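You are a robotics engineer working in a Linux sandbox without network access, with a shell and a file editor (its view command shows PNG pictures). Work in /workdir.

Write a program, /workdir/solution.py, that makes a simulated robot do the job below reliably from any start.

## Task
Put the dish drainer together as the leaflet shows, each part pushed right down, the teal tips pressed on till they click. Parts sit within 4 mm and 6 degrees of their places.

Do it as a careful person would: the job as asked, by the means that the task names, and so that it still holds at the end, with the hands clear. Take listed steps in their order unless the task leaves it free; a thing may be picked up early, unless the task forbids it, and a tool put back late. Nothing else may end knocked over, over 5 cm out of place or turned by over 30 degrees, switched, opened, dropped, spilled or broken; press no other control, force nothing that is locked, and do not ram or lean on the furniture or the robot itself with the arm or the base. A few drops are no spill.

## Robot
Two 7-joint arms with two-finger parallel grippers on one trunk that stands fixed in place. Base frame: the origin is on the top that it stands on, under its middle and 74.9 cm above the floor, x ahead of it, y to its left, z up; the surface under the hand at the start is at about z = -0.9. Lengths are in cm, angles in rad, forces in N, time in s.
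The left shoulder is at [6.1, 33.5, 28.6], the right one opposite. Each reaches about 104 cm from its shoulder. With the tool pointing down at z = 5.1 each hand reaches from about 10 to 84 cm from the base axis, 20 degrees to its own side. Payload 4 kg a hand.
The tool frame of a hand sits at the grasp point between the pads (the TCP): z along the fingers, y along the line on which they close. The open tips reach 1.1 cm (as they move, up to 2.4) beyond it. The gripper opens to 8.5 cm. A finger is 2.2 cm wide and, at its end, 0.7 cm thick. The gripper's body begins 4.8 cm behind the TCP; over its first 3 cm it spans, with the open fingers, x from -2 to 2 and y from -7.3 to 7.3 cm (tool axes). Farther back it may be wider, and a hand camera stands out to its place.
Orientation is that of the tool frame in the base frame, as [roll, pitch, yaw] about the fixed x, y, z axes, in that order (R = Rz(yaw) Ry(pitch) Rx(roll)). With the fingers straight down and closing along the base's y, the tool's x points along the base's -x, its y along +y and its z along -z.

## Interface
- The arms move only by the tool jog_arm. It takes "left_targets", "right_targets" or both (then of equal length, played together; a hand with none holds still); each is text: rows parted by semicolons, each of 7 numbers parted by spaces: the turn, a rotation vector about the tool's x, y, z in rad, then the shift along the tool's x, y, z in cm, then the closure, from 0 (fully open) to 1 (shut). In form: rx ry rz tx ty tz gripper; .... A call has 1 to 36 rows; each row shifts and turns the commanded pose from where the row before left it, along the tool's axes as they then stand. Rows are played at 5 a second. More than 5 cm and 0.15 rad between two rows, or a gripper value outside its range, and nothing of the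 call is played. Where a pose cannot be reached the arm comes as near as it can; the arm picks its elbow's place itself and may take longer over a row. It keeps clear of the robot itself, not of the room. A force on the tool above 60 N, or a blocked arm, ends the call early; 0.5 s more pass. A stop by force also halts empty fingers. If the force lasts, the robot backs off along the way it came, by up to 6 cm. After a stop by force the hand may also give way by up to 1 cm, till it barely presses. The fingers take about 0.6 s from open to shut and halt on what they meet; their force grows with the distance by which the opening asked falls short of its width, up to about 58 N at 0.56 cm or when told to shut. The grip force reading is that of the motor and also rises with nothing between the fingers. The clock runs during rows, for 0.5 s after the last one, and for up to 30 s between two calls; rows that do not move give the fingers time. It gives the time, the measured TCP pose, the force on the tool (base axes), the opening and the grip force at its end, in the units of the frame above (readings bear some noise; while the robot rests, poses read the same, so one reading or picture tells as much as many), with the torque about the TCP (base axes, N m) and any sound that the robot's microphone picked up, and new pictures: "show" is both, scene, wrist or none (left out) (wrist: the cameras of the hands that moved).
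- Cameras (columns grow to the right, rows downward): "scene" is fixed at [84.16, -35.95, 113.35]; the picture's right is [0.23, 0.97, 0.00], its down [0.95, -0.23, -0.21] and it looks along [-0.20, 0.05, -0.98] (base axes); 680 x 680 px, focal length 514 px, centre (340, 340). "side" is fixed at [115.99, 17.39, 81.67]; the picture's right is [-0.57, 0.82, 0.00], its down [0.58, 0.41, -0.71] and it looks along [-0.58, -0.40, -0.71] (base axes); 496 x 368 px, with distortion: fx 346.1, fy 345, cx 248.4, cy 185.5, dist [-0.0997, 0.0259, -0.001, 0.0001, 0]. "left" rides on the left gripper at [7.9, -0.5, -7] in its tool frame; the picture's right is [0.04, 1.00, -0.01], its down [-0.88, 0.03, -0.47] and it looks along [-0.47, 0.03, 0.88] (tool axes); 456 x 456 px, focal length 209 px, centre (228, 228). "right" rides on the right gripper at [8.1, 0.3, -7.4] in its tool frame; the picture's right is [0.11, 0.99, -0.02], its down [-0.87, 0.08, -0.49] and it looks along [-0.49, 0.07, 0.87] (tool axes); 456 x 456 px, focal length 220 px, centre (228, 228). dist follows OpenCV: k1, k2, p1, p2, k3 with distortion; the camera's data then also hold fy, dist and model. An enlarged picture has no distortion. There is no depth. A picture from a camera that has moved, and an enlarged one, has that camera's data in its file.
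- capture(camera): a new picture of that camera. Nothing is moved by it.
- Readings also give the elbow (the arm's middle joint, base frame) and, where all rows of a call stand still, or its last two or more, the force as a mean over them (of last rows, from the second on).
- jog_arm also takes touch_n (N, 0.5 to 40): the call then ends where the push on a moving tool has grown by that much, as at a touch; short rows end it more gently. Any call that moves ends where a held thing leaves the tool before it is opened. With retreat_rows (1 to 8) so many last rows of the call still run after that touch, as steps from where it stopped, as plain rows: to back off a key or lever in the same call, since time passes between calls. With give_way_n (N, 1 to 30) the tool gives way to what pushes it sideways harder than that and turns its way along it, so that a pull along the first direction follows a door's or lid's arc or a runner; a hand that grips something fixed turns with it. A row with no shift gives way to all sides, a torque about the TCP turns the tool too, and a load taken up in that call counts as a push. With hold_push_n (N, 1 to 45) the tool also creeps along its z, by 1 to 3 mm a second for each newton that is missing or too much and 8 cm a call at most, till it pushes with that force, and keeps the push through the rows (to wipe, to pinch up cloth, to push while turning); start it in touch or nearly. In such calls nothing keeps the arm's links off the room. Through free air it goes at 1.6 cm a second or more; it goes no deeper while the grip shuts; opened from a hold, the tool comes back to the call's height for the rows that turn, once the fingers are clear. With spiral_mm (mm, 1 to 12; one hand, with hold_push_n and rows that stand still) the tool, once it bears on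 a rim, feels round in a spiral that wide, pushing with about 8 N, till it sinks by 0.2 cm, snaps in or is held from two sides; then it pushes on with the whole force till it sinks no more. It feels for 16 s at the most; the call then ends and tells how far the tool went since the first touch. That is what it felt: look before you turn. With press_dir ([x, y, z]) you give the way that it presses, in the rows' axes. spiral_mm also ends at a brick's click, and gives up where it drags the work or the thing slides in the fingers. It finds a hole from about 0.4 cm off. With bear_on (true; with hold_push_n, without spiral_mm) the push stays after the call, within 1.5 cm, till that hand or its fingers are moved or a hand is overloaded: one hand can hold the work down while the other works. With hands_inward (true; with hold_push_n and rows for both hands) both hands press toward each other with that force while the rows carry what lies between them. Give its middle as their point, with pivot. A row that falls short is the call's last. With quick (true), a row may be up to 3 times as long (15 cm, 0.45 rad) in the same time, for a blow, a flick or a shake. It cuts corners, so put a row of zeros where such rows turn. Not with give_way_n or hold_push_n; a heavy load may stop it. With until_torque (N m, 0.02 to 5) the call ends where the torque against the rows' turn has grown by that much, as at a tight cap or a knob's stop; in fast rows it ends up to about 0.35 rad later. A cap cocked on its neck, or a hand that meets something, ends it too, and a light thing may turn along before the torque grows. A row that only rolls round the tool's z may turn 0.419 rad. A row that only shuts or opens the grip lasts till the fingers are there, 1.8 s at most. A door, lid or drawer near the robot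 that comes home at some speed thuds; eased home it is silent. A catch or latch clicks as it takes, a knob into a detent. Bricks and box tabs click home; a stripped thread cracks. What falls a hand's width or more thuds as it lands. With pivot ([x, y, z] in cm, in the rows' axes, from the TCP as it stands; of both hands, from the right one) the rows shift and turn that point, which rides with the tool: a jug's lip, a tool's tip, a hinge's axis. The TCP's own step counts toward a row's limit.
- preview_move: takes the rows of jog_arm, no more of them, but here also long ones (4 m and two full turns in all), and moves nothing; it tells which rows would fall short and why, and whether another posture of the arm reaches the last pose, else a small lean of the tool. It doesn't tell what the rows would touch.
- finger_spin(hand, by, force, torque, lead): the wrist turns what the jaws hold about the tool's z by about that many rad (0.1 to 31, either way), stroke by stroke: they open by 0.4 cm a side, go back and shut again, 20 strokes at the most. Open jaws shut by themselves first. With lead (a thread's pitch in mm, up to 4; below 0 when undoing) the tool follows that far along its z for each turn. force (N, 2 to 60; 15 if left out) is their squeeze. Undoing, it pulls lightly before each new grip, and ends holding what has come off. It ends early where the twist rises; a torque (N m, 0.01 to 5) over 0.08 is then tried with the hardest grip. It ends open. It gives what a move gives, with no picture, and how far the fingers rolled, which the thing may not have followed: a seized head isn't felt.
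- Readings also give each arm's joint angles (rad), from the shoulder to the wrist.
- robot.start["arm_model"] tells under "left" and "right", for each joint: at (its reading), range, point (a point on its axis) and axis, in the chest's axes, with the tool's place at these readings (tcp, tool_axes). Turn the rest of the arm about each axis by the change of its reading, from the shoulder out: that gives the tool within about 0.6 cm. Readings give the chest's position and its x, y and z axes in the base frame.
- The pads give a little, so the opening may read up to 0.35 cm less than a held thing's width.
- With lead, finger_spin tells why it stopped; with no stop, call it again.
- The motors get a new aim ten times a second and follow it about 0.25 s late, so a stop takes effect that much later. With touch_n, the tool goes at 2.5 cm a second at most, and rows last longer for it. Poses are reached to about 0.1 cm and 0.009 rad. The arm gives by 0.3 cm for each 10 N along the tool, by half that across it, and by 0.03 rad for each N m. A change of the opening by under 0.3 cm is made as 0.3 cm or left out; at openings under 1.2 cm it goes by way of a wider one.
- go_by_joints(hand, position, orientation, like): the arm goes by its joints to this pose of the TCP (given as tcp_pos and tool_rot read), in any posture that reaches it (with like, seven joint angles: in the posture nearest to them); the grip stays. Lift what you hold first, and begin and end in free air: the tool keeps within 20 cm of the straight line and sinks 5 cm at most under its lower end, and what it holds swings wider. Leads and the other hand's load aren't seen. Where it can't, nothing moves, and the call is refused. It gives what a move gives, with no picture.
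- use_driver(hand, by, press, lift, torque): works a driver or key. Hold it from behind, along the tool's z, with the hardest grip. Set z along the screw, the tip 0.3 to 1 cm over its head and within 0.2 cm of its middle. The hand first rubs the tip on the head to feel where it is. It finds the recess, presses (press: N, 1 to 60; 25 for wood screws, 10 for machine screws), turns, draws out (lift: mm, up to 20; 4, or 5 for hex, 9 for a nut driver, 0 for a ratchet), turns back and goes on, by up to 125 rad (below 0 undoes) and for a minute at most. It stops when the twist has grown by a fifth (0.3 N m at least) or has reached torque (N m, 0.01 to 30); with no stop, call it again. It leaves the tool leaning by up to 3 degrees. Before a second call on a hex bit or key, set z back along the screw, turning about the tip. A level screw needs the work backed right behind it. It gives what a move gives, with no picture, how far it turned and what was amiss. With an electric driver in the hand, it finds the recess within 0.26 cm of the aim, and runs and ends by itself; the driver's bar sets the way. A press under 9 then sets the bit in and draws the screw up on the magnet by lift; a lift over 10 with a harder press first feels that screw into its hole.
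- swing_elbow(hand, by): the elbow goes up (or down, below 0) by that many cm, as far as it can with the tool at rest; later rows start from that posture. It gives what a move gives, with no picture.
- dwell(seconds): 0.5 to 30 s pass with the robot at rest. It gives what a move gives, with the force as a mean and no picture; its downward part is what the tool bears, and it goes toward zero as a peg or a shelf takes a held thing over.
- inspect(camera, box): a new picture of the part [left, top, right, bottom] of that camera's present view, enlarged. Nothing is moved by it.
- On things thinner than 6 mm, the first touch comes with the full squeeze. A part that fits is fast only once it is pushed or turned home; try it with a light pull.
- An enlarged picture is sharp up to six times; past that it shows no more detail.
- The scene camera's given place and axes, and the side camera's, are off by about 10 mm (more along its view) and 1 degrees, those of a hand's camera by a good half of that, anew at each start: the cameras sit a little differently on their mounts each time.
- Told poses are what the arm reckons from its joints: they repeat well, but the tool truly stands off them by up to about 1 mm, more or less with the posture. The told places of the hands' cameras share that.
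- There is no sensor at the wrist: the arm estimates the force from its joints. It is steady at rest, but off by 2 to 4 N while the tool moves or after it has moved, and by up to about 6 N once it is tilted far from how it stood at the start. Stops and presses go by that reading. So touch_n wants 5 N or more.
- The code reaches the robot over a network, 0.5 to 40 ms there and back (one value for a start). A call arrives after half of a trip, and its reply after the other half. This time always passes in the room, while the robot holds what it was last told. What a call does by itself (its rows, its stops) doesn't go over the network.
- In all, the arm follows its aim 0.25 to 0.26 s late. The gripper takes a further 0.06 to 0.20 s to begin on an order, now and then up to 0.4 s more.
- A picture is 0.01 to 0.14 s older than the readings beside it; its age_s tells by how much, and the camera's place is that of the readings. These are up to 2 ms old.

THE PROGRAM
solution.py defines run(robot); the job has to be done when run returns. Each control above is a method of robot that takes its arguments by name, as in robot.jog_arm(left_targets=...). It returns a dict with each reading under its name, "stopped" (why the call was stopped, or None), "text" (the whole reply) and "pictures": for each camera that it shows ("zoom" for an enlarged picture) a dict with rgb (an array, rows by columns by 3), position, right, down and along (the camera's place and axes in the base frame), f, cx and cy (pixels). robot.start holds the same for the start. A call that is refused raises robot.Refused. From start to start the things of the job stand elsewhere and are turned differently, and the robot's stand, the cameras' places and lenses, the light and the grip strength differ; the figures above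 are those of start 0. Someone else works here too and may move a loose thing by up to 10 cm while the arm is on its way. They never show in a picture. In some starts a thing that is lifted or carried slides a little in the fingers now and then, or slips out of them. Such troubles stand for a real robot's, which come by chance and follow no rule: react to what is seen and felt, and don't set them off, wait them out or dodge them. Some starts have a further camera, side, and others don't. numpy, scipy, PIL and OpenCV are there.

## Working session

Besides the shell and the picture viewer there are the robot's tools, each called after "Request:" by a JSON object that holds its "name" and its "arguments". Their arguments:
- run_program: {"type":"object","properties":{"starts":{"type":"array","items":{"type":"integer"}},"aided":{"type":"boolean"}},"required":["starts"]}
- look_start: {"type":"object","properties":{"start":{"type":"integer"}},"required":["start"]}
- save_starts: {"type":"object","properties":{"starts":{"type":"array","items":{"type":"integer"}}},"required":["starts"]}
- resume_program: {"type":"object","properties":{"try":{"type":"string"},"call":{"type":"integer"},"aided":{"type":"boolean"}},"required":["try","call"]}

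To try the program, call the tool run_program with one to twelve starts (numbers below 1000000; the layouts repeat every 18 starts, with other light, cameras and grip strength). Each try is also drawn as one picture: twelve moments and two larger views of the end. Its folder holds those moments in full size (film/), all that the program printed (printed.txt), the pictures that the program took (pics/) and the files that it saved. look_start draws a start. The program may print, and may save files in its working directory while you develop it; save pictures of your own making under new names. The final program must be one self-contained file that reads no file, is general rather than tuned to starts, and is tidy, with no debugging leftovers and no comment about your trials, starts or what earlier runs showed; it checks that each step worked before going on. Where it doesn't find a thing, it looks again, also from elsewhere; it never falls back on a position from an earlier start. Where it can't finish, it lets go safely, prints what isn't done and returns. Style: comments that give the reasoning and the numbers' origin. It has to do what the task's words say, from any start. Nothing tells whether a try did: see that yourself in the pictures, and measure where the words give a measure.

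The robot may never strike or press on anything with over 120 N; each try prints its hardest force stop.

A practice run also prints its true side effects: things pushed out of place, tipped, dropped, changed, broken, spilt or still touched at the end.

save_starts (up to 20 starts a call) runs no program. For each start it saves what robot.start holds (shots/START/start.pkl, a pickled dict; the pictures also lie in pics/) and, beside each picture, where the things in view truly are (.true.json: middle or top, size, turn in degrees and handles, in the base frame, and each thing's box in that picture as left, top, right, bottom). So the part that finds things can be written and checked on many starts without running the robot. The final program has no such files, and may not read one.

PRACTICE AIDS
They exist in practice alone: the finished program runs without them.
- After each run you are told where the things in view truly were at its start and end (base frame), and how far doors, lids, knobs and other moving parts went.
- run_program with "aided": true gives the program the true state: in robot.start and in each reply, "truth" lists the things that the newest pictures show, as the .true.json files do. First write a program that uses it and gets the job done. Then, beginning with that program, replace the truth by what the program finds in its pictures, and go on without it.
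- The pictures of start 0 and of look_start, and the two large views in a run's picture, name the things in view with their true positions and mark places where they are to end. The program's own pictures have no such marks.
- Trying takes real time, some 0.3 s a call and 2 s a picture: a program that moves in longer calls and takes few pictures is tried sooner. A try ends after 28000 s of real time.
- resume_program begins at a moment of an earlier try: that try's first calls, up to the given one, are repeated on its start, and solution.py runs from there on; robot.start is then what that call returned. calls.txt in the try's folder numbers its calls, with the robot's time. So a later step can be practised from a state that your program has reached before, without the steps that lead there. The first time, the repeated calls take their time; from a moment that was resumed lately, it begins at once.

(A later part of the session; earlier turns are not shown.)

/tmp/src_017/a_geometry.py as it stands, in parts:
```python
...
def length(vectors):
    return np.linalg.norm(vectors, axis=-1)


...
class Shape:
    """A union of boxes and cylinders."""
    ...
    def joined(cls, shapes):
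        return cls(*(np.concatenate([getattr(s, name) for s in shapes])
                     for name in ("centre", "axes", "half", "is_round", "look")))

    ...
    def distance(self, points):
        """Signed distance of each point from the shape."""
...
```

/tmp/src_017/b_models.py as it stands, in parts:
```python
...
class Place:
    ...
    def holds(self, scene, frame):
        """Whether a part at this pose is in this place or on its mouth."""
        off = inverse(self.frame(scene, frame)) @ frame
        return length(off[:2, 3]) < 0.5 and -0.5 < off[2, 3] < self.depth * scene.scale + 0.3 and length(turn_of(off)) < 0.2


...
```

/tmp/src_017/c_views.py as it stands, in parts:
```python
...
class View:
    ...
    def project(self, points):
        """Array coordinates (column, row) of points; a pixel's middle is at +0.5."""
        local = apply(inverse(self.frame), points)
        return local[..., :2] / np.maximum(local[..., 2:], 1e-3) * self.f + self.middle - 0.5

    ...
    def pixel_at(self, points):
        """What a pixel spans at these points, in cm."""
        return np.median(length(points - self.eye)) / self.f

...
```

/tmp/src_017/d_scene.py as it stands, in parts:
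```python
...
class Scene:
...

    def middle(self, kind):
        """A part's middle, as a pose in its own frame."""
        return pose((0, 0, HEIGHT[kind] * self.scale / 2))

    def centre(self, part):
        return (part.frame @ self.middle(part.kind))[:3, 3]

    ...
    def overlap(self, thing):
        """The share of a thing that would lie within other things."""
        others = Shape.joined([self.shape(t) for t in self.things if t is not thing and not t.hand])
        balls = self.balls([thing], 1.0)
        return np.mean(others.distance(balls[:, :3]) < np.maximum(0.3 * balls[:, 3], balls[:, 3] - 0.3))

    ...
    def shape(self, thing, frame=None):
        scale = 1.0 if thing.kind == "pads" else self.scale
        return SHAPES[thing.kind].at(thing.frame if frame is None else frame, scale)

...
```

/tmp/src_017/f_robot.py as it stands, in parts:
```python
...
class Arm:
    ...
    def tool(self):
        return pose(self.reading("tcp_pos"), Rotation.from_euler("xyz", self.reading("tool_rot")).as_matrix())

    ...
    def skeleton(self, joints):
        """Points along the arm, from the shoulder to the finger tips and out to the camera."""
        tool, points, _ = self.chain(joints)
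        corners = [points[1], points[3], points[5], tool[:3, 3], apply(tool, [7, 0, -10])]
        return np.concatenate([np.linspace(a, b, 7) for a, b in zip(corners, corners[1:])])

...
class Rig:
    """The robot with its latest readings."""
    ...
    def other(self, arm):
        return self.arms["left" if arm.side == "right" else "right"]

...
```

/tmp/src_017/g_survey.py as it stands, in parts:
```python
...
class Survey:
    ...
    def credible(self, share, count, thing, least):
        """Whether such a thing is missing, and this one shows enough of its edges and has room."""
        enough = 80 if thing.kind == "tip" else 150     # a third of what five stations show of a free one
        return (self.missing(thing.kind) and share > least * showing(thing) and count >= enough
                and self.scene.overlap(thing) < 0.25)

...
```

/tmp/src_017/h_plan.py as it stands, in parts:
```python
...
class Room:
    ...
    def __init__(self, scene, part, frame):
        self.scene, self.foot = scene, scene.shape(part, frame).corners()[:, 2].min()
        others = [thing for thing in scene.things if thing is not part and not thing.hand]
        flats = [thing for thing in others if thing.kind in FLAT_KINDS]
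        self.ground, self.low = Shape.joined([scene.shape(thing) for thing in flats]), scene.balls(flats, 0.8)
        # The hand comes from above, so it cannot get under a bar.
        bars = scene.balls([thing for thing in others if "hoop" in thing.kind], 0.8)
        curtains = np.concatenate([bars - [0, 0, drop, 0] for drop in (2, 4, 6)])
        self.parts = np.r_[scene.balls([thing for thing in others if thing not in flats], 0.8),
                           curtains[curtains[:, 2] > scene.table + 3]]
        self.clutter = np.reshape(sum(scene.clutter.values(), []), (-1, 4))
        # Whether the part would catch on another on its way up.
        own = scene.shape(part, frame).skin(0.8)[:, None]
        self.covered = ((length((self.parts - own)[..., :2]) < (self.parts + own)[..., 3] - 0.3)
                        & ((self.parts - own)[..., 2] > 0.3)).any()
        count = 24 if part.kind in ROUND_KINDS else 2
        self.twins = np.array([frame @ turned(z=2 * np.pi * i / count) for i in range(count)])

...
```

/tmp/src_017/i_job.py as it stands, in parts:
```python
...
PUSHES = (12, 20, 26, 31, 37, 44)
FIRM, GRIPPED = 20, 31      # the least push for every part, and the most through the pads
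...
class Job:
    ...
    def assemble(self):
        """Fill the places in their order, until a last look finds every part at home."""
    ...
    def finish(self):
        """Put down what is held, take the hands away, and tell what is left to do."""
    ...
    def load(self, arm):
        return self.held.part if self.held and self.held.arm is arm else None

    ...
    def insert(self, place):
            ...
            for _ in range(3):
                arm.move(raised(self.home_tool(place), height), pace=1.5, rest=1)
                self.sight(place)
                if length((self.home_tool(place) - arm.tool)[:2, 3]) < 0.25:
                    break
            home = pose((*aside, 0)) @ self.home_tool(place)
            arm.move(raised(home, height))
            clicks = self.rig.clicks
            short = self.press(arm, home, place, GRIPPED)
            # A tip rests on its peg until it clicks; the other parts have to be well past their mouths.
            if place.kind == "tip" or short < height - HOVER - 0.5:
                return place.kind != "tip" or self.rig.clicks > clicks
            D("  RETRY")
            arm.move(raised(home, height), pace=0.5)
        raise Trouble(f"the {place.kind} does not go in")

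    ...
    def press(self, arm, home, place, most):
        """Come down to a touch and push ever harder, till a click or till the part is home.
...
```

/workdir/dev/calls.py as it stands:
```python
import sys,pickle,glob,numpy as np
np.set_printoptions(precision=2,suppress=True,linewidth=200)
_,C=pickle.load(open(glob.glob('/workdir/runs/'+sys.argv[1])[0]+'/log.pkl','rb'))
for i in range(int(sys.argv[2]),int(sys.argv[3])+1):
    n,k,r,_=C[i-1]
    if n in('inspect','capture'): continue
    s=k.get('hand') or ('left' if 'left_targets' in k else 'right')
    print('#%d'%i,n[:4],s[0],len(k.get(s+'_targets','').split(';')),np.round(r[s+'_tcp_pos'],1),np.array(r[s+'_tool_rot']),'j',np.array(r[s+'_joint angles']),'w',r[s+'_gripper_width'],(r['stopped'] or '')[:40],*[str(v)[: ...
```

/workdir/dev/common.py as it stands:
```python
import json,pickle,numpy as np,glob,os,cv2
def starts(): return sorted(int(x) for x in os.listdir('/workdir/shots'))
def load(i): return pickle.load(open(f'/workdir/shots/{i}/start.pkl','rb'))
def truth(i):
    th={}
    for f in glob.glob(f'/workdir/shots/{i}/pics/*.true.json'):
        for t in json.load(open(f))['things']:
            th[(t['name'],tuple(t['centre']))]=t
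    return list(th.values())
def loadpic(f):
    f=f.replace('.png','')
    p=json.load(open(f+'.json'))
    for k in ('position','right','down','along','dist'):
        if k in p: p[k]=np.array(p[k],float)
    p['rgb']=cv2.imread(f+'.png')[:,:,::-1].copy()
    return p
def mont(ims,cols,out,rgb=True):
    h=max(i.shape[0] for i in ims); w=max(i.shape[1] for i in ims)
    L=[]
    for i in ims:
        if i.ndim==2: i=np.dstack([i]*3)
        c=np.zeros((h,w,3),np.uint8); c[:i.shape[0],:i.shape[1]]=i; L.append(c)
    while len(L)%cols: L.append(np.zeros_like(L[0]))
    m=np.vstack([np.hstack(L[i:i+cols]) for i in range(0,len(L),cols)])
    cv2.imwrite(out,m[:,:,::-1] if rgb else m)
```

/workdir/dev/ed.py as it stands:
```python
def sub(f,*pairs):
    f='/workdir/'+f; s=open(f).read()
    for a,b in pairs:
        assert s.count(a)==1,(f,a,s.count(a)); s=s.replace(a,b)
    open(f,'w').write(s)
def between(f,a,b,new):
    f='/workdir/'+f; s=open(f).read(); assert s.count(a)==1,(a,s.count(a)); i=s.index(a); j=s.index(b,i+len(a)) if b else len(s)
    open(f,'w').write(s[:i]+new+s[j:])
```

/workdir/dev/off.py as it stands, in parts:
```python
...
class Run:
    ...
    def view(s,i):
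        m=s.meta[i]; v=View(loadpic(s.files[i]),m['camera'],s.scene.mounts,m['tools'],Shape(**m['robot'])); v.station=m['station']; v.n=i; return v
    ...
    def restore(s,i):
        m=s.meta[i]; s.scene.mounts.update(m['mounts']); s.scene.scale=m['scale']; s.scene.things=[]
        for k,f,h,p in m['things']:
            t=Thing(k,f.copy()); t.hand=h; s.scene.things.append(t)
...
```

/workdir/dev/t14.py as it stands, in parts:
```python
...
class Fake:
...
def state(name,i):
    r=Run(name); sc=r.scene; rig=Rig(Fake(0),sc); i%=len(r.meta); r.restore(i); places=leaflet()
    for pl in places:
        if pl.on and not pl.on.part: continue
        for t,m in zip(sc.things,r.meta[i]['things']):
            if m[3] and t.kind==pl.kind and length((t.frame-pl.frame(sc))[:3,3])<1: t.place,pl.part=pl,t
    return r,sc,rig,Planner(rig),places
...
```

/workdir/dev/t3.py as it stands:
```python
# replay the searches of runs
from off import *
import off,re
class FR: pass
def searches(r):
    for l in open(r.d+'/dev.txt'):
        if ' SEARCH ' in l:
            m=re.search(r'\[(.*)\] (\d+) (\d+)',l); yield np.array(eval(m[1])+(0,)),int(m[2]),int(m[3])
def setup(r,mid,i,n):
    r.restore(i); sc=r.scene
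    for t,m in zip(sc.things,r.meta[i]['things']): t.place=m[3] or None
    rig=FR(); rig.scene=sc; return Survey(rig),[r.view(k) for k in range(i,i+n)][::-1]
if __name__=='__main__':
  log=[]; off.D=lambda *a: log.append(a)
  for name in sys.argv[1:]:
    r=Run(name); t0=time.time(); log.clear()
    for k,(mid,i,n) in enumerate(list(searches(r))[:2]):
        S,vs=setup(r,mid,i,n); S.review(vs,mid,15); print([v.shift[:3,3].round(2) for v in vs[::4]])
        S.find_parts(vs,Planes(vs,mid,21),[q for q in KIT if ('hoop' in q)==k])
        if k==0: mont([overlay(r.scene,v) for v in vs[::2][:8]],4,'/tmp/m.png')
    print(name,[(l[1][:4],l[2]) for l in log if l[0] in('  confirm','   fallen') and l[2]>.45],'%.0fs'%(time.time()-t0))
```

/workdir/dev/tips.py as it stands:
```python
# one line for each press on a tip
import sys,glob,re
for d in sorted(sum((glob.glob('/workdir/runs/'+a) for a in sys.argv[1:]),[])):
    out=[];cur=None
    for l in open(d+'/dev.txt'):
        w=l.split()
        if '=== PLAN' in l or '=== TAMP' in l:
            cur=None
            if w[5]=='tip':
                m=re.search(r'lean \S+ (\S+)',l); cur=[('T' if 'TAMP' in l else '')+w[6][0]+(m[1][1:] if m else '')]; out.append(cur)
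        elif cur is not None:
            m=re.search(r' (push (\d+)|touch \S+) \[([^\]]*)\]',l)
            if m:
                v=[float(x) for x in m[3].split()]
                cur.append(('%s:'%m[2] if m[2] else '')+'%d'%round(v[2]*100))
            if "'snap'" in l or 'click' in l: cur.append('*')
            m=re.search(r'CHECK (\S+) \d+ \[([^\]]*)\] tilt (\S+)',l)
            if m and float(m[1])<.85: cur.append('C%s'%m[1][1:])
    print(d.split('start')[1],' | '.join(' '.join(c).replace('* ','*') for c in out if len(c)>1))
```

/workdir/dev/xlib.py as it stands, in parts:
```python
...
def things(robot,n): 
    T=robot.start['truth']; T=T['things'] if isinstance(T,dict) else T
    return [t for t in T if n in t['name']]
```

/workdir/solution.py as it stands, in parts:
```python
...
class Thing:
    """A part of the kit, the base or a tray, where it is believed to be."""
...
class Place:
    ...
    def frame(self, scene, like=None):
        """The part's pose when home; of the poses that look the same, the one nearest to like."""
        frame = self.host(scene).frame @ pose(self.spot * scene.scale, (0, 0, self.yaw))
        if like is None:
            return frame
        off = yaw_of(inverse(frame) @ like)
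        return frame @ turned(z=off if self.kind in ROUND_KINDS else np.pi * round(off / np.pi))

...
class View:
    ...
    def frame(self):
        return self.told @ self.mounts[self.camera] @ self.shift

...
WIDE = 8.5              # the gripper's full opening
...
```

```bash
cd /workdir && sed -n '60,211p' src/d_scene.py
```

```text
        return (balls[:, 2] - balls[:, 3] - self.floor(balls[:, :3])).min()

    def leaflet_top(self, points):
        """How high the leaflet may stand at each point.

        It is propped up between the robot and the base, 42 cm wide, and leans back by 30 degrees
        to a height of 26 cm. The bounds leave it 8 cm of play to either side.
        """
        back, aside = (self.base.frame[:2, 3] - points[:, :2]).T
        return self.table + np.minimum(np.minimum(1.75 * (back - 9), 26), 6 * (34 - abs(aside)))

    def put(self, thing, frame, staying=()):
        """Give a thing a new pose; the base takes its fitted parts along."""
        for part in self.things:
            if part.place and thing in self.all("base") and part not in staying:
                part.frame = frame @ inverse(thing.frame) @ part.frame
        thing.frame = pose(frame[:3, 3], turn_of(frame))     # or rounding errors would compound from fit to fit

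    def balls(self, things, step):
        return np.concatenate([np.zeros((0, 4))] + [self.shape(thing).skin(step) for thing in things])

    def overlap(self, thing):
        """The share of a thing that would lie within other things."""
        others = Shape.joined([self.shape(t) for t in self.things if t is not thing and not t.hand])
        balls = self.balls([thing], 1.0)
        return np.mean(others.distance(balls[:, :3]) < np.maximum(0.3 * balls[:, 3], balls[:, 3] - 0.3))

    def hand(self, side, opening):
        return hand_shape(opening, self.brackets[side] @ self.mounts[side])

    @staticmethod
    def frame_in(thing, view):
        return view.tools[thing.hand] @ thing.frame if thing.hand else thing.frame

    def shape(self, thing, frame=None):
        scale = 1.0 if thing.kind == "pads" else self.scale
        return SHAPES[thing.kind].at(thing.frame if frame is None else frame, scale)

    def edges(self, thing, view):
        shapes = [self.shape(t, self.frame_in(t, view)) for t in [thing] + [t for t in self.things if t is not thing]]
        step = max(5 * view.pixel_at(shapes[0].centre), 0.15)
        return Edges(shapes[0], shapes[1:] + [view.robot] * (thing.kind != "pads"), view.eye, step, view)

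    def fit(self, free, views, reaches, sway=0.0, mount=None, scale=False, hunt=()):
        """Move things until their edges lie on those in the views (robust least squares).

        free maps each thing to its leeway, or to None if it only serves as a reference.
        reaches are the distances, round by round, out to which edges are sought.
        sway lets each camera station but the first shift by about that much: the arms'
        own reckoning is off by a millimetre. mount is (camera, deviations), to calibrate it.
        The things in hunt are first tried all over their leeway.
        Returns for each thing the share of its edges that were found, and their number.
        """
        deviations = {thing: spec[0] for thing, spec in free.items() if spec}
        if sway:
            deviations.update({view.station: np.repeat([sway, sway / 100], 3) for view in views
                               if mount or view.station != views[0].station})
        if mount:
            deviations["mount"] = mount[1]
        if scale:
            deviations["scale"] = np.full(6, 0.03)
        column = {key: slice(6 * i, 6 * i + 6) for i, key in enumerate(deviations)}
        prior = np.concatenate([[], *deviations.values()]) ** -2.0
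        total = np.zeros(len(prior))
        # A camera's corrections count from its told pose, a thing's from where it was believed to be.
        so_far = {view.station: view.shift for view in views} | ({"mount": self.mounts[mount[0]]} if mount else {})
        for key in so_far.keys() & column.keys():
            total[column[key]] = np.r_[so_far[key][:3, 3], turn_of(so_far[key])]

        def advance(key, step):
            total[column[key]] += step
            move = pose(*step.reshape(2, 3))
            if key == "scale":
                self.scale *= 1 + step[0]
            elif key == "mount":
                self.mounts[mount[0]] = self.mounts[mount[0]] @ move
            elif key in free:
                self.put(key, key.frame @ about(free[key][1], move), free)
            for view in views:
                if view.station == key:
                    view.shift = view.shift @ move

        for thing in hunt:
            advance(thing, self.best_step(thing, free[thing], views))
        for reach in reaches:
            matrix, vector = np.diag(prior), -prior * total
            for view, (thing, spec) in itertools.product(views, free.items()):
                edges = self.edges(thing, view)
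                if len(edges) < 6:
                    continue
                miss, clear = edges.measure(reach)
                # Neighbouring points err alike, so a picture counts as 40 points at most.
                weight = (clear / (1 + (miss / (0.3 * reach + 0.5 * view.pixel_at(edges.place))) ** 2)
                          / (0.01 + 0.1 * reach) ** 2 / max(1, len(edges) / 40))
                slope = np.zeros((len(edges), len(prior)))
                frame = self.frame_in(thing, view)
                if spec:
                    slope[:, column[thing]] = edges.slope(frame @ spec[1])
                if view.station in column:
                    slope[:, column[view.station]] = -edges.slope(view.frame)
                if mount and view.camera == mount[0]:
                    slope[:, column["mount"]] = -edges.slope(view.frame)
                if scale and spec:
                    slope[:, column["scale"].start] = ((edges.place - frame[:3, 3]) * edges.out).sum(1)
                matrix += slope.T @ (slope * weight[:, None])
                vector += slope.T @ (miss * weight)
            steps = np.linalg.solve(matrix, vector)
            for key, part in column.items():
                advance(key, steps[part])
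        return {thing: self.match(thing, views) for thing in free}

    def best_step(self, thing, spec, views, reach=2.0, cell=0.04):
        """The shift and turn within a leeway that puts most of a thing's edges on clear ones.

        Glints and shadows add false edges, on which a plain fit can catch. So many steps are
        drawn at random, and the best of them are scattered afresh ever more narrowly.
        """
        grid = np.arange(-reach, reach, cell)
        slopes, clears = [np.zeros((1, 6))], [np.zeros((1, len(grid)))]
        for view in views:
            edges = self.edges(thing, view)
            if len(edges):
                offsets, contrast = edges.scan(reach + 0.1)
                contrast = np.maximum(contrast[:, np.searchsorted(offsets, grid - (offsets[1] - offsets[0]) / 2)], 0)
                slopes.append(edges.slope(self.frame_in(thing, view) @ spec[1]))
                clears.append(contrast ** 2 / (contrast ** 2 + edges.faint ** 2))
        every = 1 + sum(map(len, slopes)) // 400
        slope, clear = np.concatenate(slopes)[::every], np.concatenate(clears)[::every]
        random, steps = np.random.default_rng(0), np.zeros((50, 6))
        for scatter, blur in ((1, 0.15), (0.35, 0.1), (0.15, 0.06)):
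            steps = np.r_[steps, steps.repeat(40, 0) + random.normal(0, scatter, (2000, 6)) * spec[0]]
            table = ndimage.gaussian_filter1d(ndimage.maximum_filter1d(clear, 3), blur / cell)
            cells = np.clip(np.round((steps @ slope.T + reach) / cell).astype(int), 0, len(grid) - 1)
            score = table[np.arange(len(slope)), cells].mean(1) - 0.005 * ((steps / spec[0]) ** 2).sum(1)
            steps = steps[np.argsort(-score)[:50]]
        return steps[0]

    def locate(self, thing, spec, views):
        """Hunt for one thing and fit it. Returns the share of its edges found, and their number."""
        return self.fit({thing: spec}, views, FROM_NEAR, hunt=[thing])[thing]

    def match(self, thing, views):
        """The share of a thing's edges that the views show within a millimetre, and their number."""
        found = [np.zeros(0)]
        for view in views:
            edges = self.edges(thing, view)
            if len(edges):
                miss, clear = edges.measure(0.2)
                shown = (clear > 0.4) & (abs(miss) < max(0.1, 0.8 * view.pixel_at(edges.place)))
                found.append(shown[~edges.rim] if thing.hand else shown)    # rims fade in the hand's shadow
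        found = np.concatenate(found)
        return found.sum() / max(len(found), 1), len(found)
```

```bash
cd /workdir/dev && cat > crop.py <<'E'
# crops round a point in the views of a search: RUN first_view n x y z [half]  (groups parted by /)
from off import *
ims=[]
for grp in ' '.join(sys.argv[1:]).split('/'):
    a=grp.split(); r=Run(a[0]); i,n=int(a[1]),int(a[2]); p=np.array(a[3:6],float); h=float(a[6]) if len(a)>6 else 3; r.restore(i); row=[]; seen=set()
    for k in range(i,i+n):
        v=r.view(k); q=v.project(p[None])
        if v.holds(q,8)[0] and v.station not in seen:
            seen.add(v.station); s=110/(h/v.pixel_at(p[None])); M=np.array([[s,0,110-s*q[0,0]],[0,s,110-s*q[0,1]]],float)
            row.append(cv2.warpAffine(np.clip(v.rgb*1.2,0,255).astype(np.uint8),M,(220,220),flags=cv2.INTER_CUBIC))
    ims+=(row+[np.zeros((220,220,3),np.uint8)]*5)[:5]
mont(ims,5,'/tmp/m.png')
E
python3 crop.py 018_start28 338 20 63.7 27.5 0.9 / 018_start28 392 20 51.1 3.1 2.2 4 / 018_start28 587 20 31.6 -11.4 3.5 5
```

```text
(no output)
```

View /tmp/m.png

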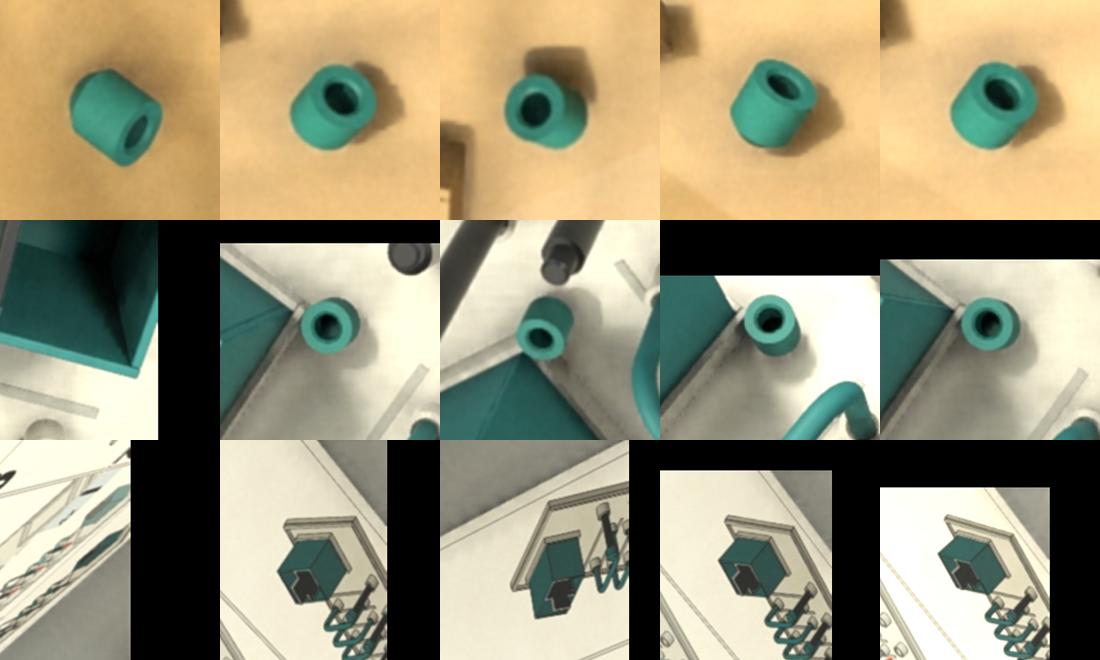

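```bash
cd /workdir/dev && cat > resume.py <<'E'
# resume.py RUN:CALL ... [extra.py] -> builds solution.py that can go on from any of these moments
from off import *
import zlib,base64,subprocess
S=[]; extra=''
for a in sys.argv[1:]:
    if a.endswith('.py'): extra+=open(a).read(); continue
    name,c=a.split(':'); r=Run(name); c=int(c); st=load(r.start)
    st['pictures']={k:dict(p,rgb=np.zeros_like(p['rgb'])) for k,p in st['pictures'].items() if k in('left','right')}
    m=next(m for m in r.meta if m['call']>c)
    S.append(dict(key=r.calls[c-1][2].get('left_tcp_pos') or next(x[2]['left_tcp_pos'] for x in r.calls[c-1::-1] if 'left_tcp_pos' in x[2]),start=st,mounts=m['mounts'],scale=m['scale'],things=m['things'],
        last=next(x[2] for x in r.calls[c-1::-1] if 'left_tcp_pos' in x[2])))
open('/tmp/main.py','w').write('''
import zlib,base64,pickle
_S=pickle.loads(zlib.decompress(base64.b64decode(%r)))
class _Proxy:
    def __init__(s,r,start): s.r,s.start=r,start
    def __getattr__(s,n): return getattr(s.r,n)
def run(robot):
    now=robot.dwell(seconds=0.5)
    s=min(_S,key=lambda s:length(np.array(s['key'])-now['left_tcp_pos']))
    job=Job(_Proxy(robot,s['start'])); rig,sc=job.rig,job.scene; rig.state.update(now)
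    for arm in rig.arms.values(): arm.aim=arm.tool; arm.asked_opening=min(arm.opening,WIDE)
    sc.mounts.update(s['mounts']); sc.scale=s['scale']; sc.things=[Thing(k,f) for k,f,h,p in s['things']]
    for pl in sc.places:
        if pl.on and not pl.on.part: continue
        for t,m in zip(sc.things,s['things']):
            if m[3] and t.kind==pl.kind and length((t.frame-pl.frame(sc))[:3,3])<1: t.place,pl.part=pl,t
    job.survey.begin=lambda: None
    try: job.assemble()
    except Trouble as trouble: print(f"Giving up, as {trouble}.")
    finally: job.finish()
'''%base64.b64encode(zlib.compress(pickle.dumps(S)))+extra)
subprocess.run(['bash','/workdir/dev/build.sh','/tmp/main.py'])
E
python3 - <<'E'
from ed import *
sub('src/i_job.py',("short = self.press(arm, home, place, GRIPPED)","short = self.press(arm, home, place, min(PUSHES) if place.kind == 'tip' else GRIPPED)"))
E
grep -h "=== PLAN 12" ../runs/018_start{19,35,23}/dev.txt ../runs/016_start{24,34}/dev.txt | cut -c1-60; python3 resume.py 018_start35:546 018_start19:578; wc ../solution.py; sed -n '95,203p' ../src/a_geometry.py | grep -n -A32 "def skin"
```

```text
 684.4 #578 === PLAN 12 tip right cost 1.4 at [49.597 21.749
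 760.5 #637 === PLAN 12 tip right cost 1.5 at [ 55.002 -21.8
 635.8 #546 === PLAN 12 tip right cost 2.0 at [56.036 24.56 
 717.4 #612 === PLAN 12 tip left cost 2.1 at [59.374 26.693 
 779.9 #648 === PLAN 12 tip left cost 2.1 at [63.71  25.685 
 635.0 #537 === PLAN 12 tip left cost 0.5 at [48.242 24.775 
 635.5 #534 === PLAN 12 tip left cost 0.4 at [58.497 18.471 
 645.4 #555 === PLAN 12 tip left cost 0.3 at [40.049 42.432 
  2390  15623 146126 ../solution.py
67:    def skin(self, step):
68-        """Balls (x, y, z, radius), about step apart, that stand for the shape's surface."""
69-        balls = []
70-        for i in np.nonzero(self.look != HOLE)[0]:
71-            half = self.half[i]
72-            radius = half[0] if self.is_round[i] else min(half.min(), step / 2)
73-            inner = np.maximum(half - radius, 0)
74-            grid = np.array(list(itertools.product(
75-                *(np.linspace(-h, h, 1 + int(np.ceil(2 * h / step))) for h in inner))))
76-            grid = grid[(abs(grid) >= inner - 1e-9).any(1)]
77-            balls.append(np.c_[grid @ self.axes[i].T + self.centre[i], np.full(len(grid), radius)])
78-        return np.concatenate(balls)
79-
80-
81-def _spread(half, step):
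82-    count = max(1, int(2 * half / step))
83-    return ((np.arange(count) + 0.5) / count * 2 - 1)[:, None] * half
84-
85-
86-def _box_edges(eye, half, step, _):
87-    axis = np.eye(3)
88-    for k, s, t in itertools.product(range(3), (-1, 1), (-1, 1)):
89-        first, second = s * axis[(k + 1) % 3], t * axis[(k + 2) % 3]
90-        for face, other in ((first, second), (second, first)):
91-            if eye @ face > half @ abs(face):
92-                yield (first + second) * half + _spread(half[k], step) * axis[k], axis[k], other, face
93-
94-
95-def _rod_edges(eye, half, step, rim_only):
96-    radius, count = half[0], max(8, int(2 * np.pi * half[0] / step))
97-    angle = np.arange(count) * 2 * np.pi / count
98-    radial = np.c_[np.cos(angle), np.sin(angle), np.zeros(count)]
99-    for cap in (UP,) if rim_only else (UP, -UP):
```

Request:
{"name": "resume_program", "arguments": {"try": "018_start35", "call": 546}}

```text
start 35: the program ran to its end; ended at 1045 s after 296 calls; force stops 0; side effects: none; picture: runs/020_start35/film.png
truly, at the start (base frame, cm): drainer base middle [53.6, -4.7, 1.2], turned 94.0 degrees; tall black hoop middle [69.0, -39.5, 5.4], turned -54.0 degrees; tall black hoop middle [55.9, -37.9, 5.4], turned 141.0 degrees; tall black hoop middle [54.7, -32.2, 5.4], turned 151.0 degrees; low teal hoop middle [58.8, -42.5, 3.6], turned -81.0 degrees; low teal hoop middle [65.0, -34.5, 3.6], turned -43.0 degrees; low teal hoop middle [65.5, -29.2, 3.6], turned -79.0 degrees; black peg middle [70.2, 22.0, 4.9], turned 157.0 degrees; black peg middle [67.5, 23.7, 4.9], turned 29.0 degrees; black peg middle [62.8, 19.8, 4.9], turned 42.0 degrees; black peg middle [55.2, 17.9, 4.9], turned -11.0 degrees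; cutlery holder middle [57.0, 32.7, 4.4], turned -75.0 degrees; black divider middle [68.5, 35.1, 5.5], turned 107.0 degrees; teal tip middle [70.4, 29.6, 1.0], turned 10.0 degrees; teal tip middle [63.6, 25.8, 1.0], turned 115.0 degrees; teal tip middle [59.2, 26.7, 1.0], turned 97.0 degrees
truly, at the end (base frame, cm): drainer base middle [53.6, -4.7, 1.2], turned 94.0 degrees; tall black hoop middle [51.4, -17.9, 6.4], turned -86.0 degrees; tall black hoop middle [51.2, -15.1, 6.4], turned 94.0 degrees; tall black hoop middle [51.0, -12.2, 6.4], turned 93.0 degrees; low teal hoop middle [50.8, -9.4, 4.6], turned -86.0 degrees; low teal hoop middle [50.5, -3.6, 4.6], turned -87.0 degrees; low teal hoop middle [50.6, -6.5, 4.6], turned -86.0 degrees; black peg middle [60.1, 0.4, 5.8], turned 144.0 degrees; black peg middle [60.5, -5.3, 5.8], turned 3.0 degrees; black peg middle [60.8, -10.9, 5.8], turned 15.0 degrees; black peg middle [61.2, -16.5, 5.8], turned -35.0 degrees; cutlery holder middle [50.0, 5.3, 5.3], turned -86.0 degrees; black divider middle [50.0, 5.3, 6.8], turned 94.0 degrees; teal tip middle [60.1, 0.4, 10.6], turned 88.0 degrees; teal tip middle [60.5, -5.3, 10.6], turned 162.0 degrees; teal tip middle [60.8, -10.9, 10.6], turned 116.0 degrees
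Trying anew, as the fingers missed the tip.
The dish drainer is put together.
```

```bash
cd /workdir; python3 dev/tips.py '020*' | tr '|' '\n'; grep "CHECK.*tip\|TROUBLE\|gripped\|real" runs/020_start35/dev.txt | sed -E 's/(\.[0-9][0-9])[0-9]+/\1/g; s/  +/ /g; s/base.*//' | cut -c1-120; sed -n '95,160p' src/a_geometry.py
```

```text
35 r.31 71 12:64 
 Tr 89 12:81 20:77 26:48 26:47 31:39 *37:-4 
 l.16 78 12:77 
 Tr 75 12:61 20:48 26:37 *31:-9 
 l.00 74 12:67 
 Tr 71 12:63 20:45 26:33 *31:-9 
 l.00 76 12:77 
 Tl 73 12:62 20:55 26:39 31:32 *37:-12 C.74
 663.3 #12 gripped 1.71 of 1.74 [-0.6, -1.2, 2.0] [ 0.07 0.07 -0.04]
 689.2 #36 CHECK 0.95 154 [-0.09 -0.06 0.79] tilt 0.05 tip 
 691.8 #41 CHECK 0.97 163 [-0.12 -0.04 0.87 ] tilt 0.05 tip 
 710.3 #57 CHECK 0.95 162 [ 0.03 -0.01 -0.14] tilt 0.00 tip 
 738.0 #70 gripped 0.0 of 1.74 [-0.4, -0.1, 2.3] [ 0.05 -0.01 -0.05]
 740.4 #72 TROUBLE the fingers missed the tip
 783.3 #110 gripped 1.71 of 1.74 [0.2, -0.1, 2.5] [-0.06 0.05 -0.11]
 806.1 #133 CHECK 0.96 173 [0.01 0.02 0.78] tilt 0.03 tip 
 822.8 #141 CHECK 0.99 170 [ 0.01 -0.06 0.85] tilt 0.02 tip 
 838.3 #155 CHECK 0.99 168 [ 0.01 -0.05 -0.08] tilt 0.00 tip 
 863.8 #167 gripped 1.71 of 1.74 [-0.5, 0.2, 1.5] [-0.02 -0.17 -0.02]
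 885.1 #190 CHECK 0.99 174 [0.04 0.06 0.81] tilt 0.03 tip 
 901.6 #198 CHECK 1.00 171 [-0.03 0.09 0.88] tilt 0.02 tip 
 917.3 #212 CHECK 0.99 168 [-0.02 -0.06 -0.08] tilt 0.00 tip 
 942.8 #223 gripped 1.71 of 1.74 [-2.0, -1.4, 1.0] [-0.02 0.02 -0.01]
 963.7 #246 CHECK 0.97 174 [0.05 0.04 0.81 ] tilt 0.03 tip 
 966.0 #251 CHECK 0.97 163 [0.04 0.04 0.82 ] tilt 0.02 tip 
 983.1 #266 CHECK 0.98 172 [ 0.03 0.00 -0.12] tilt 0.00 tip 
1008.7 #293 CHECK 0.99 323 [-0.03 -0.01 -0.01] tilt 0.00 tip 
1008.7 #293 CHECK 0.99 319 [ 0.01 0.01 -0.00] tilt 0.00 tip 
1008.7 #293 CHECK 0.98 377 [-0.06 0.10 -0.01] tilt 0.00 tip 
1008.7 #293 CHECK 0.97 380 [-0.08 -0.12 -0.01] tilt 0.00 tip 
1044.6 #295 real 1727 s; calls 733 s of which pictures 63 s (125)
        self.centre, self.axes, self.half = centre, axes, half
        self.is_round, self.look = is_round, look

    @classmethod
    def of(cls, solids):
        return cls(*(np.array(column) for column in zip(*solids)))

    @classmethod
    def joined(cls, shapes):
        return cls(*(np.concatenate([getattr(s, name) for s in shapes])
                     for name in ("centre", "axes", "half", "is_round", "look")))

    def __len__(self):
        return len(self.look)

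    def at(self, frame, scale=1.0):
        return Shape(apply(frame, self.centre * scale), frame[:3, :3] @ self.axes,
                     self.half * scale, self.is_round, self.look)

    def distance(self, points):
        """Signed distance of each point from the shape."""
        local = (points[None] - self.centre[:, None]) @ self.axes
        over = abs(local) - self.half[:, None]
        r = self.is_round
        over[r, :, 0] = np.hypot(local[r, :, 0], local[r, :, 1]) - self.half[r, :1]
        over[r, :, 1] = -np.inf
        return (length(np.maximum(over, 0)) + np.minimum(over.max(-1), 0)).min(0)

    def corners(self):
        signs = np.array(list(itertools.product((-1, 1), repeat=3)))
        return (self.centre[:, None] + (signs * self.half[:, None]) @ self.axes.transpose(0, 2, 1)).reshape(-1, 3)

    def cast(self, eye, rays):
        """For unit rays from one eye: the first solid met (or -1) and how far off."""
        offset = self.centre - eye
        near = (offset ** 2).sum(1)[:, None] - (offset @ rays.T) ** 2 < (self.half ** 2).sum(1)[:, None]
        solid, ray = np.nonzero(near & (self.look != HOLE)[:, None])
        start = -np.einsum("ni,nij->nj", offset, self.axes)[solid]
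        way = np.einsum("ni,nij->nj", rays[ray], self.axes[solid]) + 1e-12
        half, r = self.half[solid], self.is_round[solid]
        enter = (-np.sign(way) * half - start) / way
        leave = (np.sign(way) * half - start) / way
        a = (way[r, :2] ** 2).sum(1)
        b = (way[r, :2] * start[r, :2]).sum(1)
        square = b * b - a * ((start[r, :2] ** 2).sum(1) - half[r, 0] ** 2)
        root = np.sign(square) * np.sqrt(abs(square))  # a miss gives an empty span
        enter[r, :2], leave[r, :2] = ((-b - root) / a)[:, None], ((-b + root) / a)[:, None]
        enter, leave = enter.max(1), leave.min(1)
        hit = (enter < leave) & (enter > 0.5)  # a camera does not see its own housing
        depth = np.full((len(self), len(rays)), np.inf)
        depth[solid[hit], ray[hit]] = enter[hit]
        return np.where(np.isfinite(depth.min(0)), depth.argmin(0), -1), depth.min(0)

    def outline(self, eye, step):
        """Points on the edges that face the eye, about step apart.

        Returns for each: solid, place, tangent, the way off its face, and that face's normal.
        """
        rows = []
        for i, (centre, axes, half) in enumerate(zip(self.centre, self.axes, self.half)):
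            edges = _rod_edges if self.is_round[i] else _box_edges
            for edge in edges((eye - centre) @ axes, half, step, self.look[i] == HOLE):
                place, *ways = (np.broadcast_to(v, edge[0].shape) @ axes.T for v in edge)
                rows.append((np.full(len(place), i), place + centre, *ways))
        return [np.concatenate(column) for column in zip(*rows)]
```

```bash
cd /workdir/dev && sed -n 326,338p ../runs/018_start19/dev.txt | sed -E 's/(\.[0-9][0-9])[0-9]+/\1/g; s/  +/ /g' | cut -c1-200; python3 calls.py 018_start19 964 978 | cut -c1-220; echo; python3 calls.py 018_start28 851 855 | cut -c1-140; grep -c "would meet" ../runs/01[678]*/dev.txt | grep -v ':0'; python3 - <<'E'
from t14 import *
for name,c in (('018_start28',854),):
    r=Run(name); rig=Rig(Fake(0),Scene()); rig.state.update(r.calls[c-1][2]); a,b=[x.skeleton(x.joints) for x in rig.arms.values()]
    d=length(a[:,None]-b); i,j=np.unravel_index(d.argmin(),d.shape); print(d.min(),i,j,a[i],b[j],[x.tool[:3,3] for x in rig.arms.values()],[x.tool[:3,2] for x in rig.arms.values()])
E
```

```text
1118.6 #953 === PLAN 13 tip left cost 1.7 at [53.77 25.12 -0.32] lean 0.16 0.14 open 3.3 [0. 0. 2.14]
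1128.7 #954 lookout 1 [ 55.27 -43.92 32. ]
1135.3 #957 pre-grasp 1.0 86 [ 0.01 -0.03 -0. ] [-0. 0. 0.]
1140.5 #960 pre-grasp 1.0 85 [ 0.01 -0.00 -0.00] [-0. 0. -0.]
1144.7 #963 gripped 1.68 of 1.69 [-2.0, -0.8, 1.0] [ 0.02 0.03 -0.07]
1151.7 #970 sight 2 1.68 peg 0.77/135 base 0.84/632 tip 0.93/44 [-0.04 -0.02 0.12] [-0.00 -0.00 0. ]
1153.6 #973 SLID (np.float64(0.65), 43) 11.65 19.49
1153.6 #973 sight 2 1.68 peg 1.00/111 base 0.85/625 tip 0.74/102 [0.61 0.04 1.57] [ 0.00 -0.08 0.00]
1155.5 #976 SLID (np.float64(0.65), 101) 23.55 30.5
1155.5 #976 sight 2 1.68 peg 0.99/102 base 0.85/692 tip 0.81/93 [ 1.33 -0.13 0.39] [-0.00 -0.40 -0.01]
1157.7 #977 > jog_arm {} {'left hand out of reach, approached as far as the arm can': 'row 2 (row 2: joint 4 at its end (1 is at the shoulder); short by 0.7 cm and 0.12 rad)'}
1157.7 #977 TROUBLE the left arm did not reach its goal
1159.5 #978 > jog_arm {} {'left hand out of reach, approached as far as the arm can': 'row 4 (row 4: joint 4 at its end (1 is at the shoulder); short by 0.7 cm and 0.0 rad)'}
#964 jog_ l 4 [54.1 25.   5.4] [-3.14  0.15 -0.26] j [ 0.    0.84 -0.29  1.5   0.27  1.   -0.12] w 1.68 
#965 jog_ l 4 [54.2 25.  15.3] [-3.14  0.15 -0.26] j [-0.01  0.7  -0.32  1.4   0.22  1.23 -0.08] w 1.68 
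#966 jog_ l 19 [ 55.7 -16.3  15.3] [-3.13  0.14  1.47] j [ 0.74  1.05  0.04  0.63 -0.16  1.39 -2.16] w 1.68 
#971 jog_ l 2 [ 55.8 -16.3  14.4] [-3.13  0.16  1.47] j [ 0.73  1.03  0.04  0.7  -0.17  1.32 -2.14] w 1.68 
#974 jog_ l 2 [ 55.8 -16.9  14.8] [-3.11  0.08  1.47] j [ 0.76  1.14  0.07  0.45 -0.15  1.53 -2.2 ] w 1.68 
#977 jog_ l 4 [ 55.6 -17.2  14.9] [-3.12 -0.02  1.48] j [ 0.79  1.31  0.17  0.04 -0.16  1.82 -2.26] w 1.68  row 2 (row 2: joint 4 at its end (1 is at the shoulder); short by 0.7 cm and 0.122 rad)
#978 jog_ l 4 [ 55.4 -17.1  16.7] [-3.13 -0.02  1.48] j [ 0.8   1.29  0.32  0.04 -0.31  1.84 -2.26] w 1.68  row 4 (row 4: joint 4 at its end (1 is at the shoulder); short by 0.7 cm and 0.0 rad)

#851 jog_ l 5 [55.4 -4.2 12.8] [ 3.14 -0.61  0.83] j [ 1.09  0.98  0.36  1.09  0.33  1.21 -1.83] w 1.73 
#852 jog_ l 5 [55.4 -4.4 12.9] [-3.14 -0.61  0.82] j [ 1.09  0.98  0.36  1.07  0.33  1.22 -1.82] w 1.73 
#853 jog_ l 2 [55.2 -4.4 12.8] [-3.14 -0.61  0.82] j [ 1.09  0.98  0.36  1.08  0.33  1.22 -1.83] w 2.16 
#854 jog_ l 5 [54.8 -4.9 13.7] [-3.14 -0.61  0.82] j [ 1.1   0.98  0.36  1.06  0.32  1.24 -1.82] w 2.16  row 3 (row 3: the arm would meet th
#855 jog_ l 3 [54.8 -4.9 13.8] [-3.14 -0.61  0.82] j [ 1.1   0.98  0.36  1.06  0.32  1.24 -1.82] w 2.16  row 1 (row 1: the arm would meet th
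../runs/018_start28/dev.txt:2
7.158501508348275 15 20 [ 44.912 -15.796  34.882] [ 46.792 -22.066  31.985] [array([54.82, -4.94, 13.72]), array([ 46.79, -22.03,  31.97])] [array([ 0.385,  0.421, -0.821]), array([ 0.04 ,  0.415, -0.909])]
```

```bash
cd /workdir/dev && python3 - <<'E'
from ed import *
between('src/a_geometry.py','''            half = self.half[i]
            radius = half[0] if''','''        return np.concatenate(balls)''','''            half = self.half[i]
            slender = self.is_round[i] and half[0] < half[2] + 0.1
            radius = half[0] if slender else min(half.min(), step / 2)
            inner = np.maximum(half - radius, 0)
            grid = np.array(list(itertools.product(
                *(np.linspace(-h, h, 1 + int(np.ceil(2 * h / step))) for h in inner))))
            grid = grid[(abs(grid) >= inner - 1e-9).any(1)]
            if self.is_round[i]:    # squares become circles
                grid[:, :2] *= (abs(grid[:, :2]).max(1) / (length(grid[:, :2]) + 1e-9))[:, None]
            balls.append(np.c_[grid @ self.axes[i].T + self.centre[i], np.full(len(grid), radius)])
''')
sub('src/d_scene.py',
('''        """The share of a thing that would lie within other things."""
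        others = Shape.joined([self.shape(t) for t in self.things if t is not thing and not t.hand])
        balls = self.balls([thing], 1.0)
        return np.mean(others.distance(balls[:, :3]) < np.maximum(0.3 * balls[:, 3], balls[:, 3] - 0.3))
''','''        """The share of a thing that would lie within other things; but a tip may have a peg in it."""
        others = Shape.joined([self.shape(t) for t in self.besides(thing) if (thing.kind, t.kind) != ("tip", "peg")])
        balls = self.balls([thing], 1.0)
        return np.mean(others.distance(balls[:, :3]) < np.maximum(0.3 * balls[:, 3], balls[:, 3] - 0.3))

    def supported(self, thing):
        """Whether a thing rests on the table or on another; the parts drawn on the leaflet hang in the air."""
        others, balls = Shape.joined([self.shape(t) for t in self.besides(thing)]), self.balls([thing], 1.0)
        return (np.minimum(others.distance(balls[:, :3]), balls[:, 2] - self.table) - balls[:, 3]).min() < 0.9
'''),
('''    def middle(self, kind):''','''    def besides(self, thing):
        return [other for other in self.things if other is not thing and not other.hand]

    def middle(self, kind):'''))
sub('src/h_plan.py',("others = [thing for thing in scene.things if thing is not part and not thing.hand]","others = scene.besides(part)"))
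sub('src/g_survey.py',
('''and this one shows enough of its edges and has room."""''','''and this one shows enough of its edges, has room and rests."""'''),
("and self.scene.overlap(thing) < 0.25)","and self.scene.overlap(thing) < 0.25 and self.scene.supported(thing))"))
E
cat t11.py; python3 t12.py 018_start28 338 392 552 | grep -v "tip 0\.[0-4]" | cut -c1-130; python3 crop.py 018_start35 $(grep -h SEARCH ../runs/018_start35/dev.txt | awk '$1>896{print $(NF-1),$NF; exit}') 60.9 -11 11 / 018_start19 $(grep -h SEARCH ../runs/018_start19/dev.txt | awk '$1>870{print $(NF-1),$NF; exit}') 55.6 -16.3 10.3
```

```text
# replay the seating checks
from off import *
import off,re
LOG=[]; off.D=lambda *a:LOG.append(a)
class FJ: pass
def checks(r):
    idx=None; seen={}
    for l in open(r.d+'/dev.txt'):
        w=l.split()
        if len(w)>4 and w[2]=='===': idx=int(w[4])
        if len(w)>3 and w[2]=='CHECK':
            c=int(w[1][1:]); seen.setdefault(c,[]).append((idx,l))
    for c,ls in seen.items():
        last=[i for i,m in enumerate(r.meta) if m['call']==c][0]
        if len(ls)==1: yield ls[0][0],[last-1,last],ls[0][1]
        else:
            first=last
            while len({r.meta[k]['station'] for k in range(first-1,last+1)})<=5: first-=1
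            for k,(_,l) in enumerate(ls): yield 15-k,list(range(first,last+1))[::-1],l
def setup(r,idx,ix):
    r.restore(ix[0]); sc=r.scene; P=leaflet()
    for p in P[:max(idx+1,sum(m[3] for m in r.meta[ix[0]]['things']))]:
        p.part=min(sc.all(p.kind),key=lambda t:length((t.frame-p.frame(sc))[:3,3])); p.part.place=p
        if p is not P[idx]: p.part.frame=p.frame(sc,p.part.frame)
    j=FJ(); j.scene=sc; return j,P[idx],[r.view(i) for i in ix]
if __name__=='__main__':
  for name in sys.argv[1:]:
    r=Run(name); t0=time.time()
    for idx,ix,l in checks(r):
        out=[]
        if idx<12 and idx!=7: continue
        for low in (0,.5) if len(ix)==2 else (0,):
            j,p,vs=setup(r,idx,ix); p.spot=p.spot-[0,0,low]
            if len(ix)>2: j.scene.fit({j.scene.base: leeway(0.5, 0.02, 1e-4, 0.03)}, vs, FROM_NEAR, sway=0.1)
            h=Job.seating(j,p.part,p,vs); out.append('%s %+.2f %.2f'%(LOG[-1][0][-4:],h-low,length(LOG[-1][2][:2])))
        print(idx,p.kind[:4],len(ix),'old',l.split()[3],'%+.2f'%float(re.findall(r'\[(.*?)\]',l)[0].split()[2]),'new',' | '.join(out))
    print('%.0fs'%(time.time()-t0))
--- 338 [63.298 17.268  0.   ]
   guesses tip [0.98 0.96 0.96 0.87]
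   fallen tip 0.77 132 [63.691 27.543  0.72 ] up [-0.     0.399  0.917] overlap 0.17 gap -0.41
  FOUND tip 0.77 132 [63.961 27.289 -0.133] up [-0.     0.399  0.917]
   fallen tip 0.68 53 [50.172  8.551  2.585] up [-0.     0.993  0.122] overlap 0.33 gap 0.70
   fallen tip 0.54 56 [50.172  6.481  2.7  ] up [-0.     0.988  0.153] overlap 0.33 gap 0.80
15s
--- 392 [56.134 -3.586  0.   ]
   guesses tip [0.97 0.96 0.96 0.92 0.91]
   fallen tip 0.91 197 [51.278  3.176  1.942] up [-0.  0. -1.] overlap 0.00 gap -0.01
  FOUND tip 0.91 197 [51.278  3.176  2.873] up [-0.  0. -1.]
   fallen tip 0.64 69 [50.388  7.617  1.897] up [0. 1. 0.] overlap 0.67 gap -0.00
16s
--- 552 [59.47  27.523  0.   ]
   guesses tip [0.96 0.96 0.96 0.94]
   fallen tip 0.65 54 [50.15   9.514  2.431] up [0.    1.    0.007] overlap 0.33 gap 0.56
10s
```

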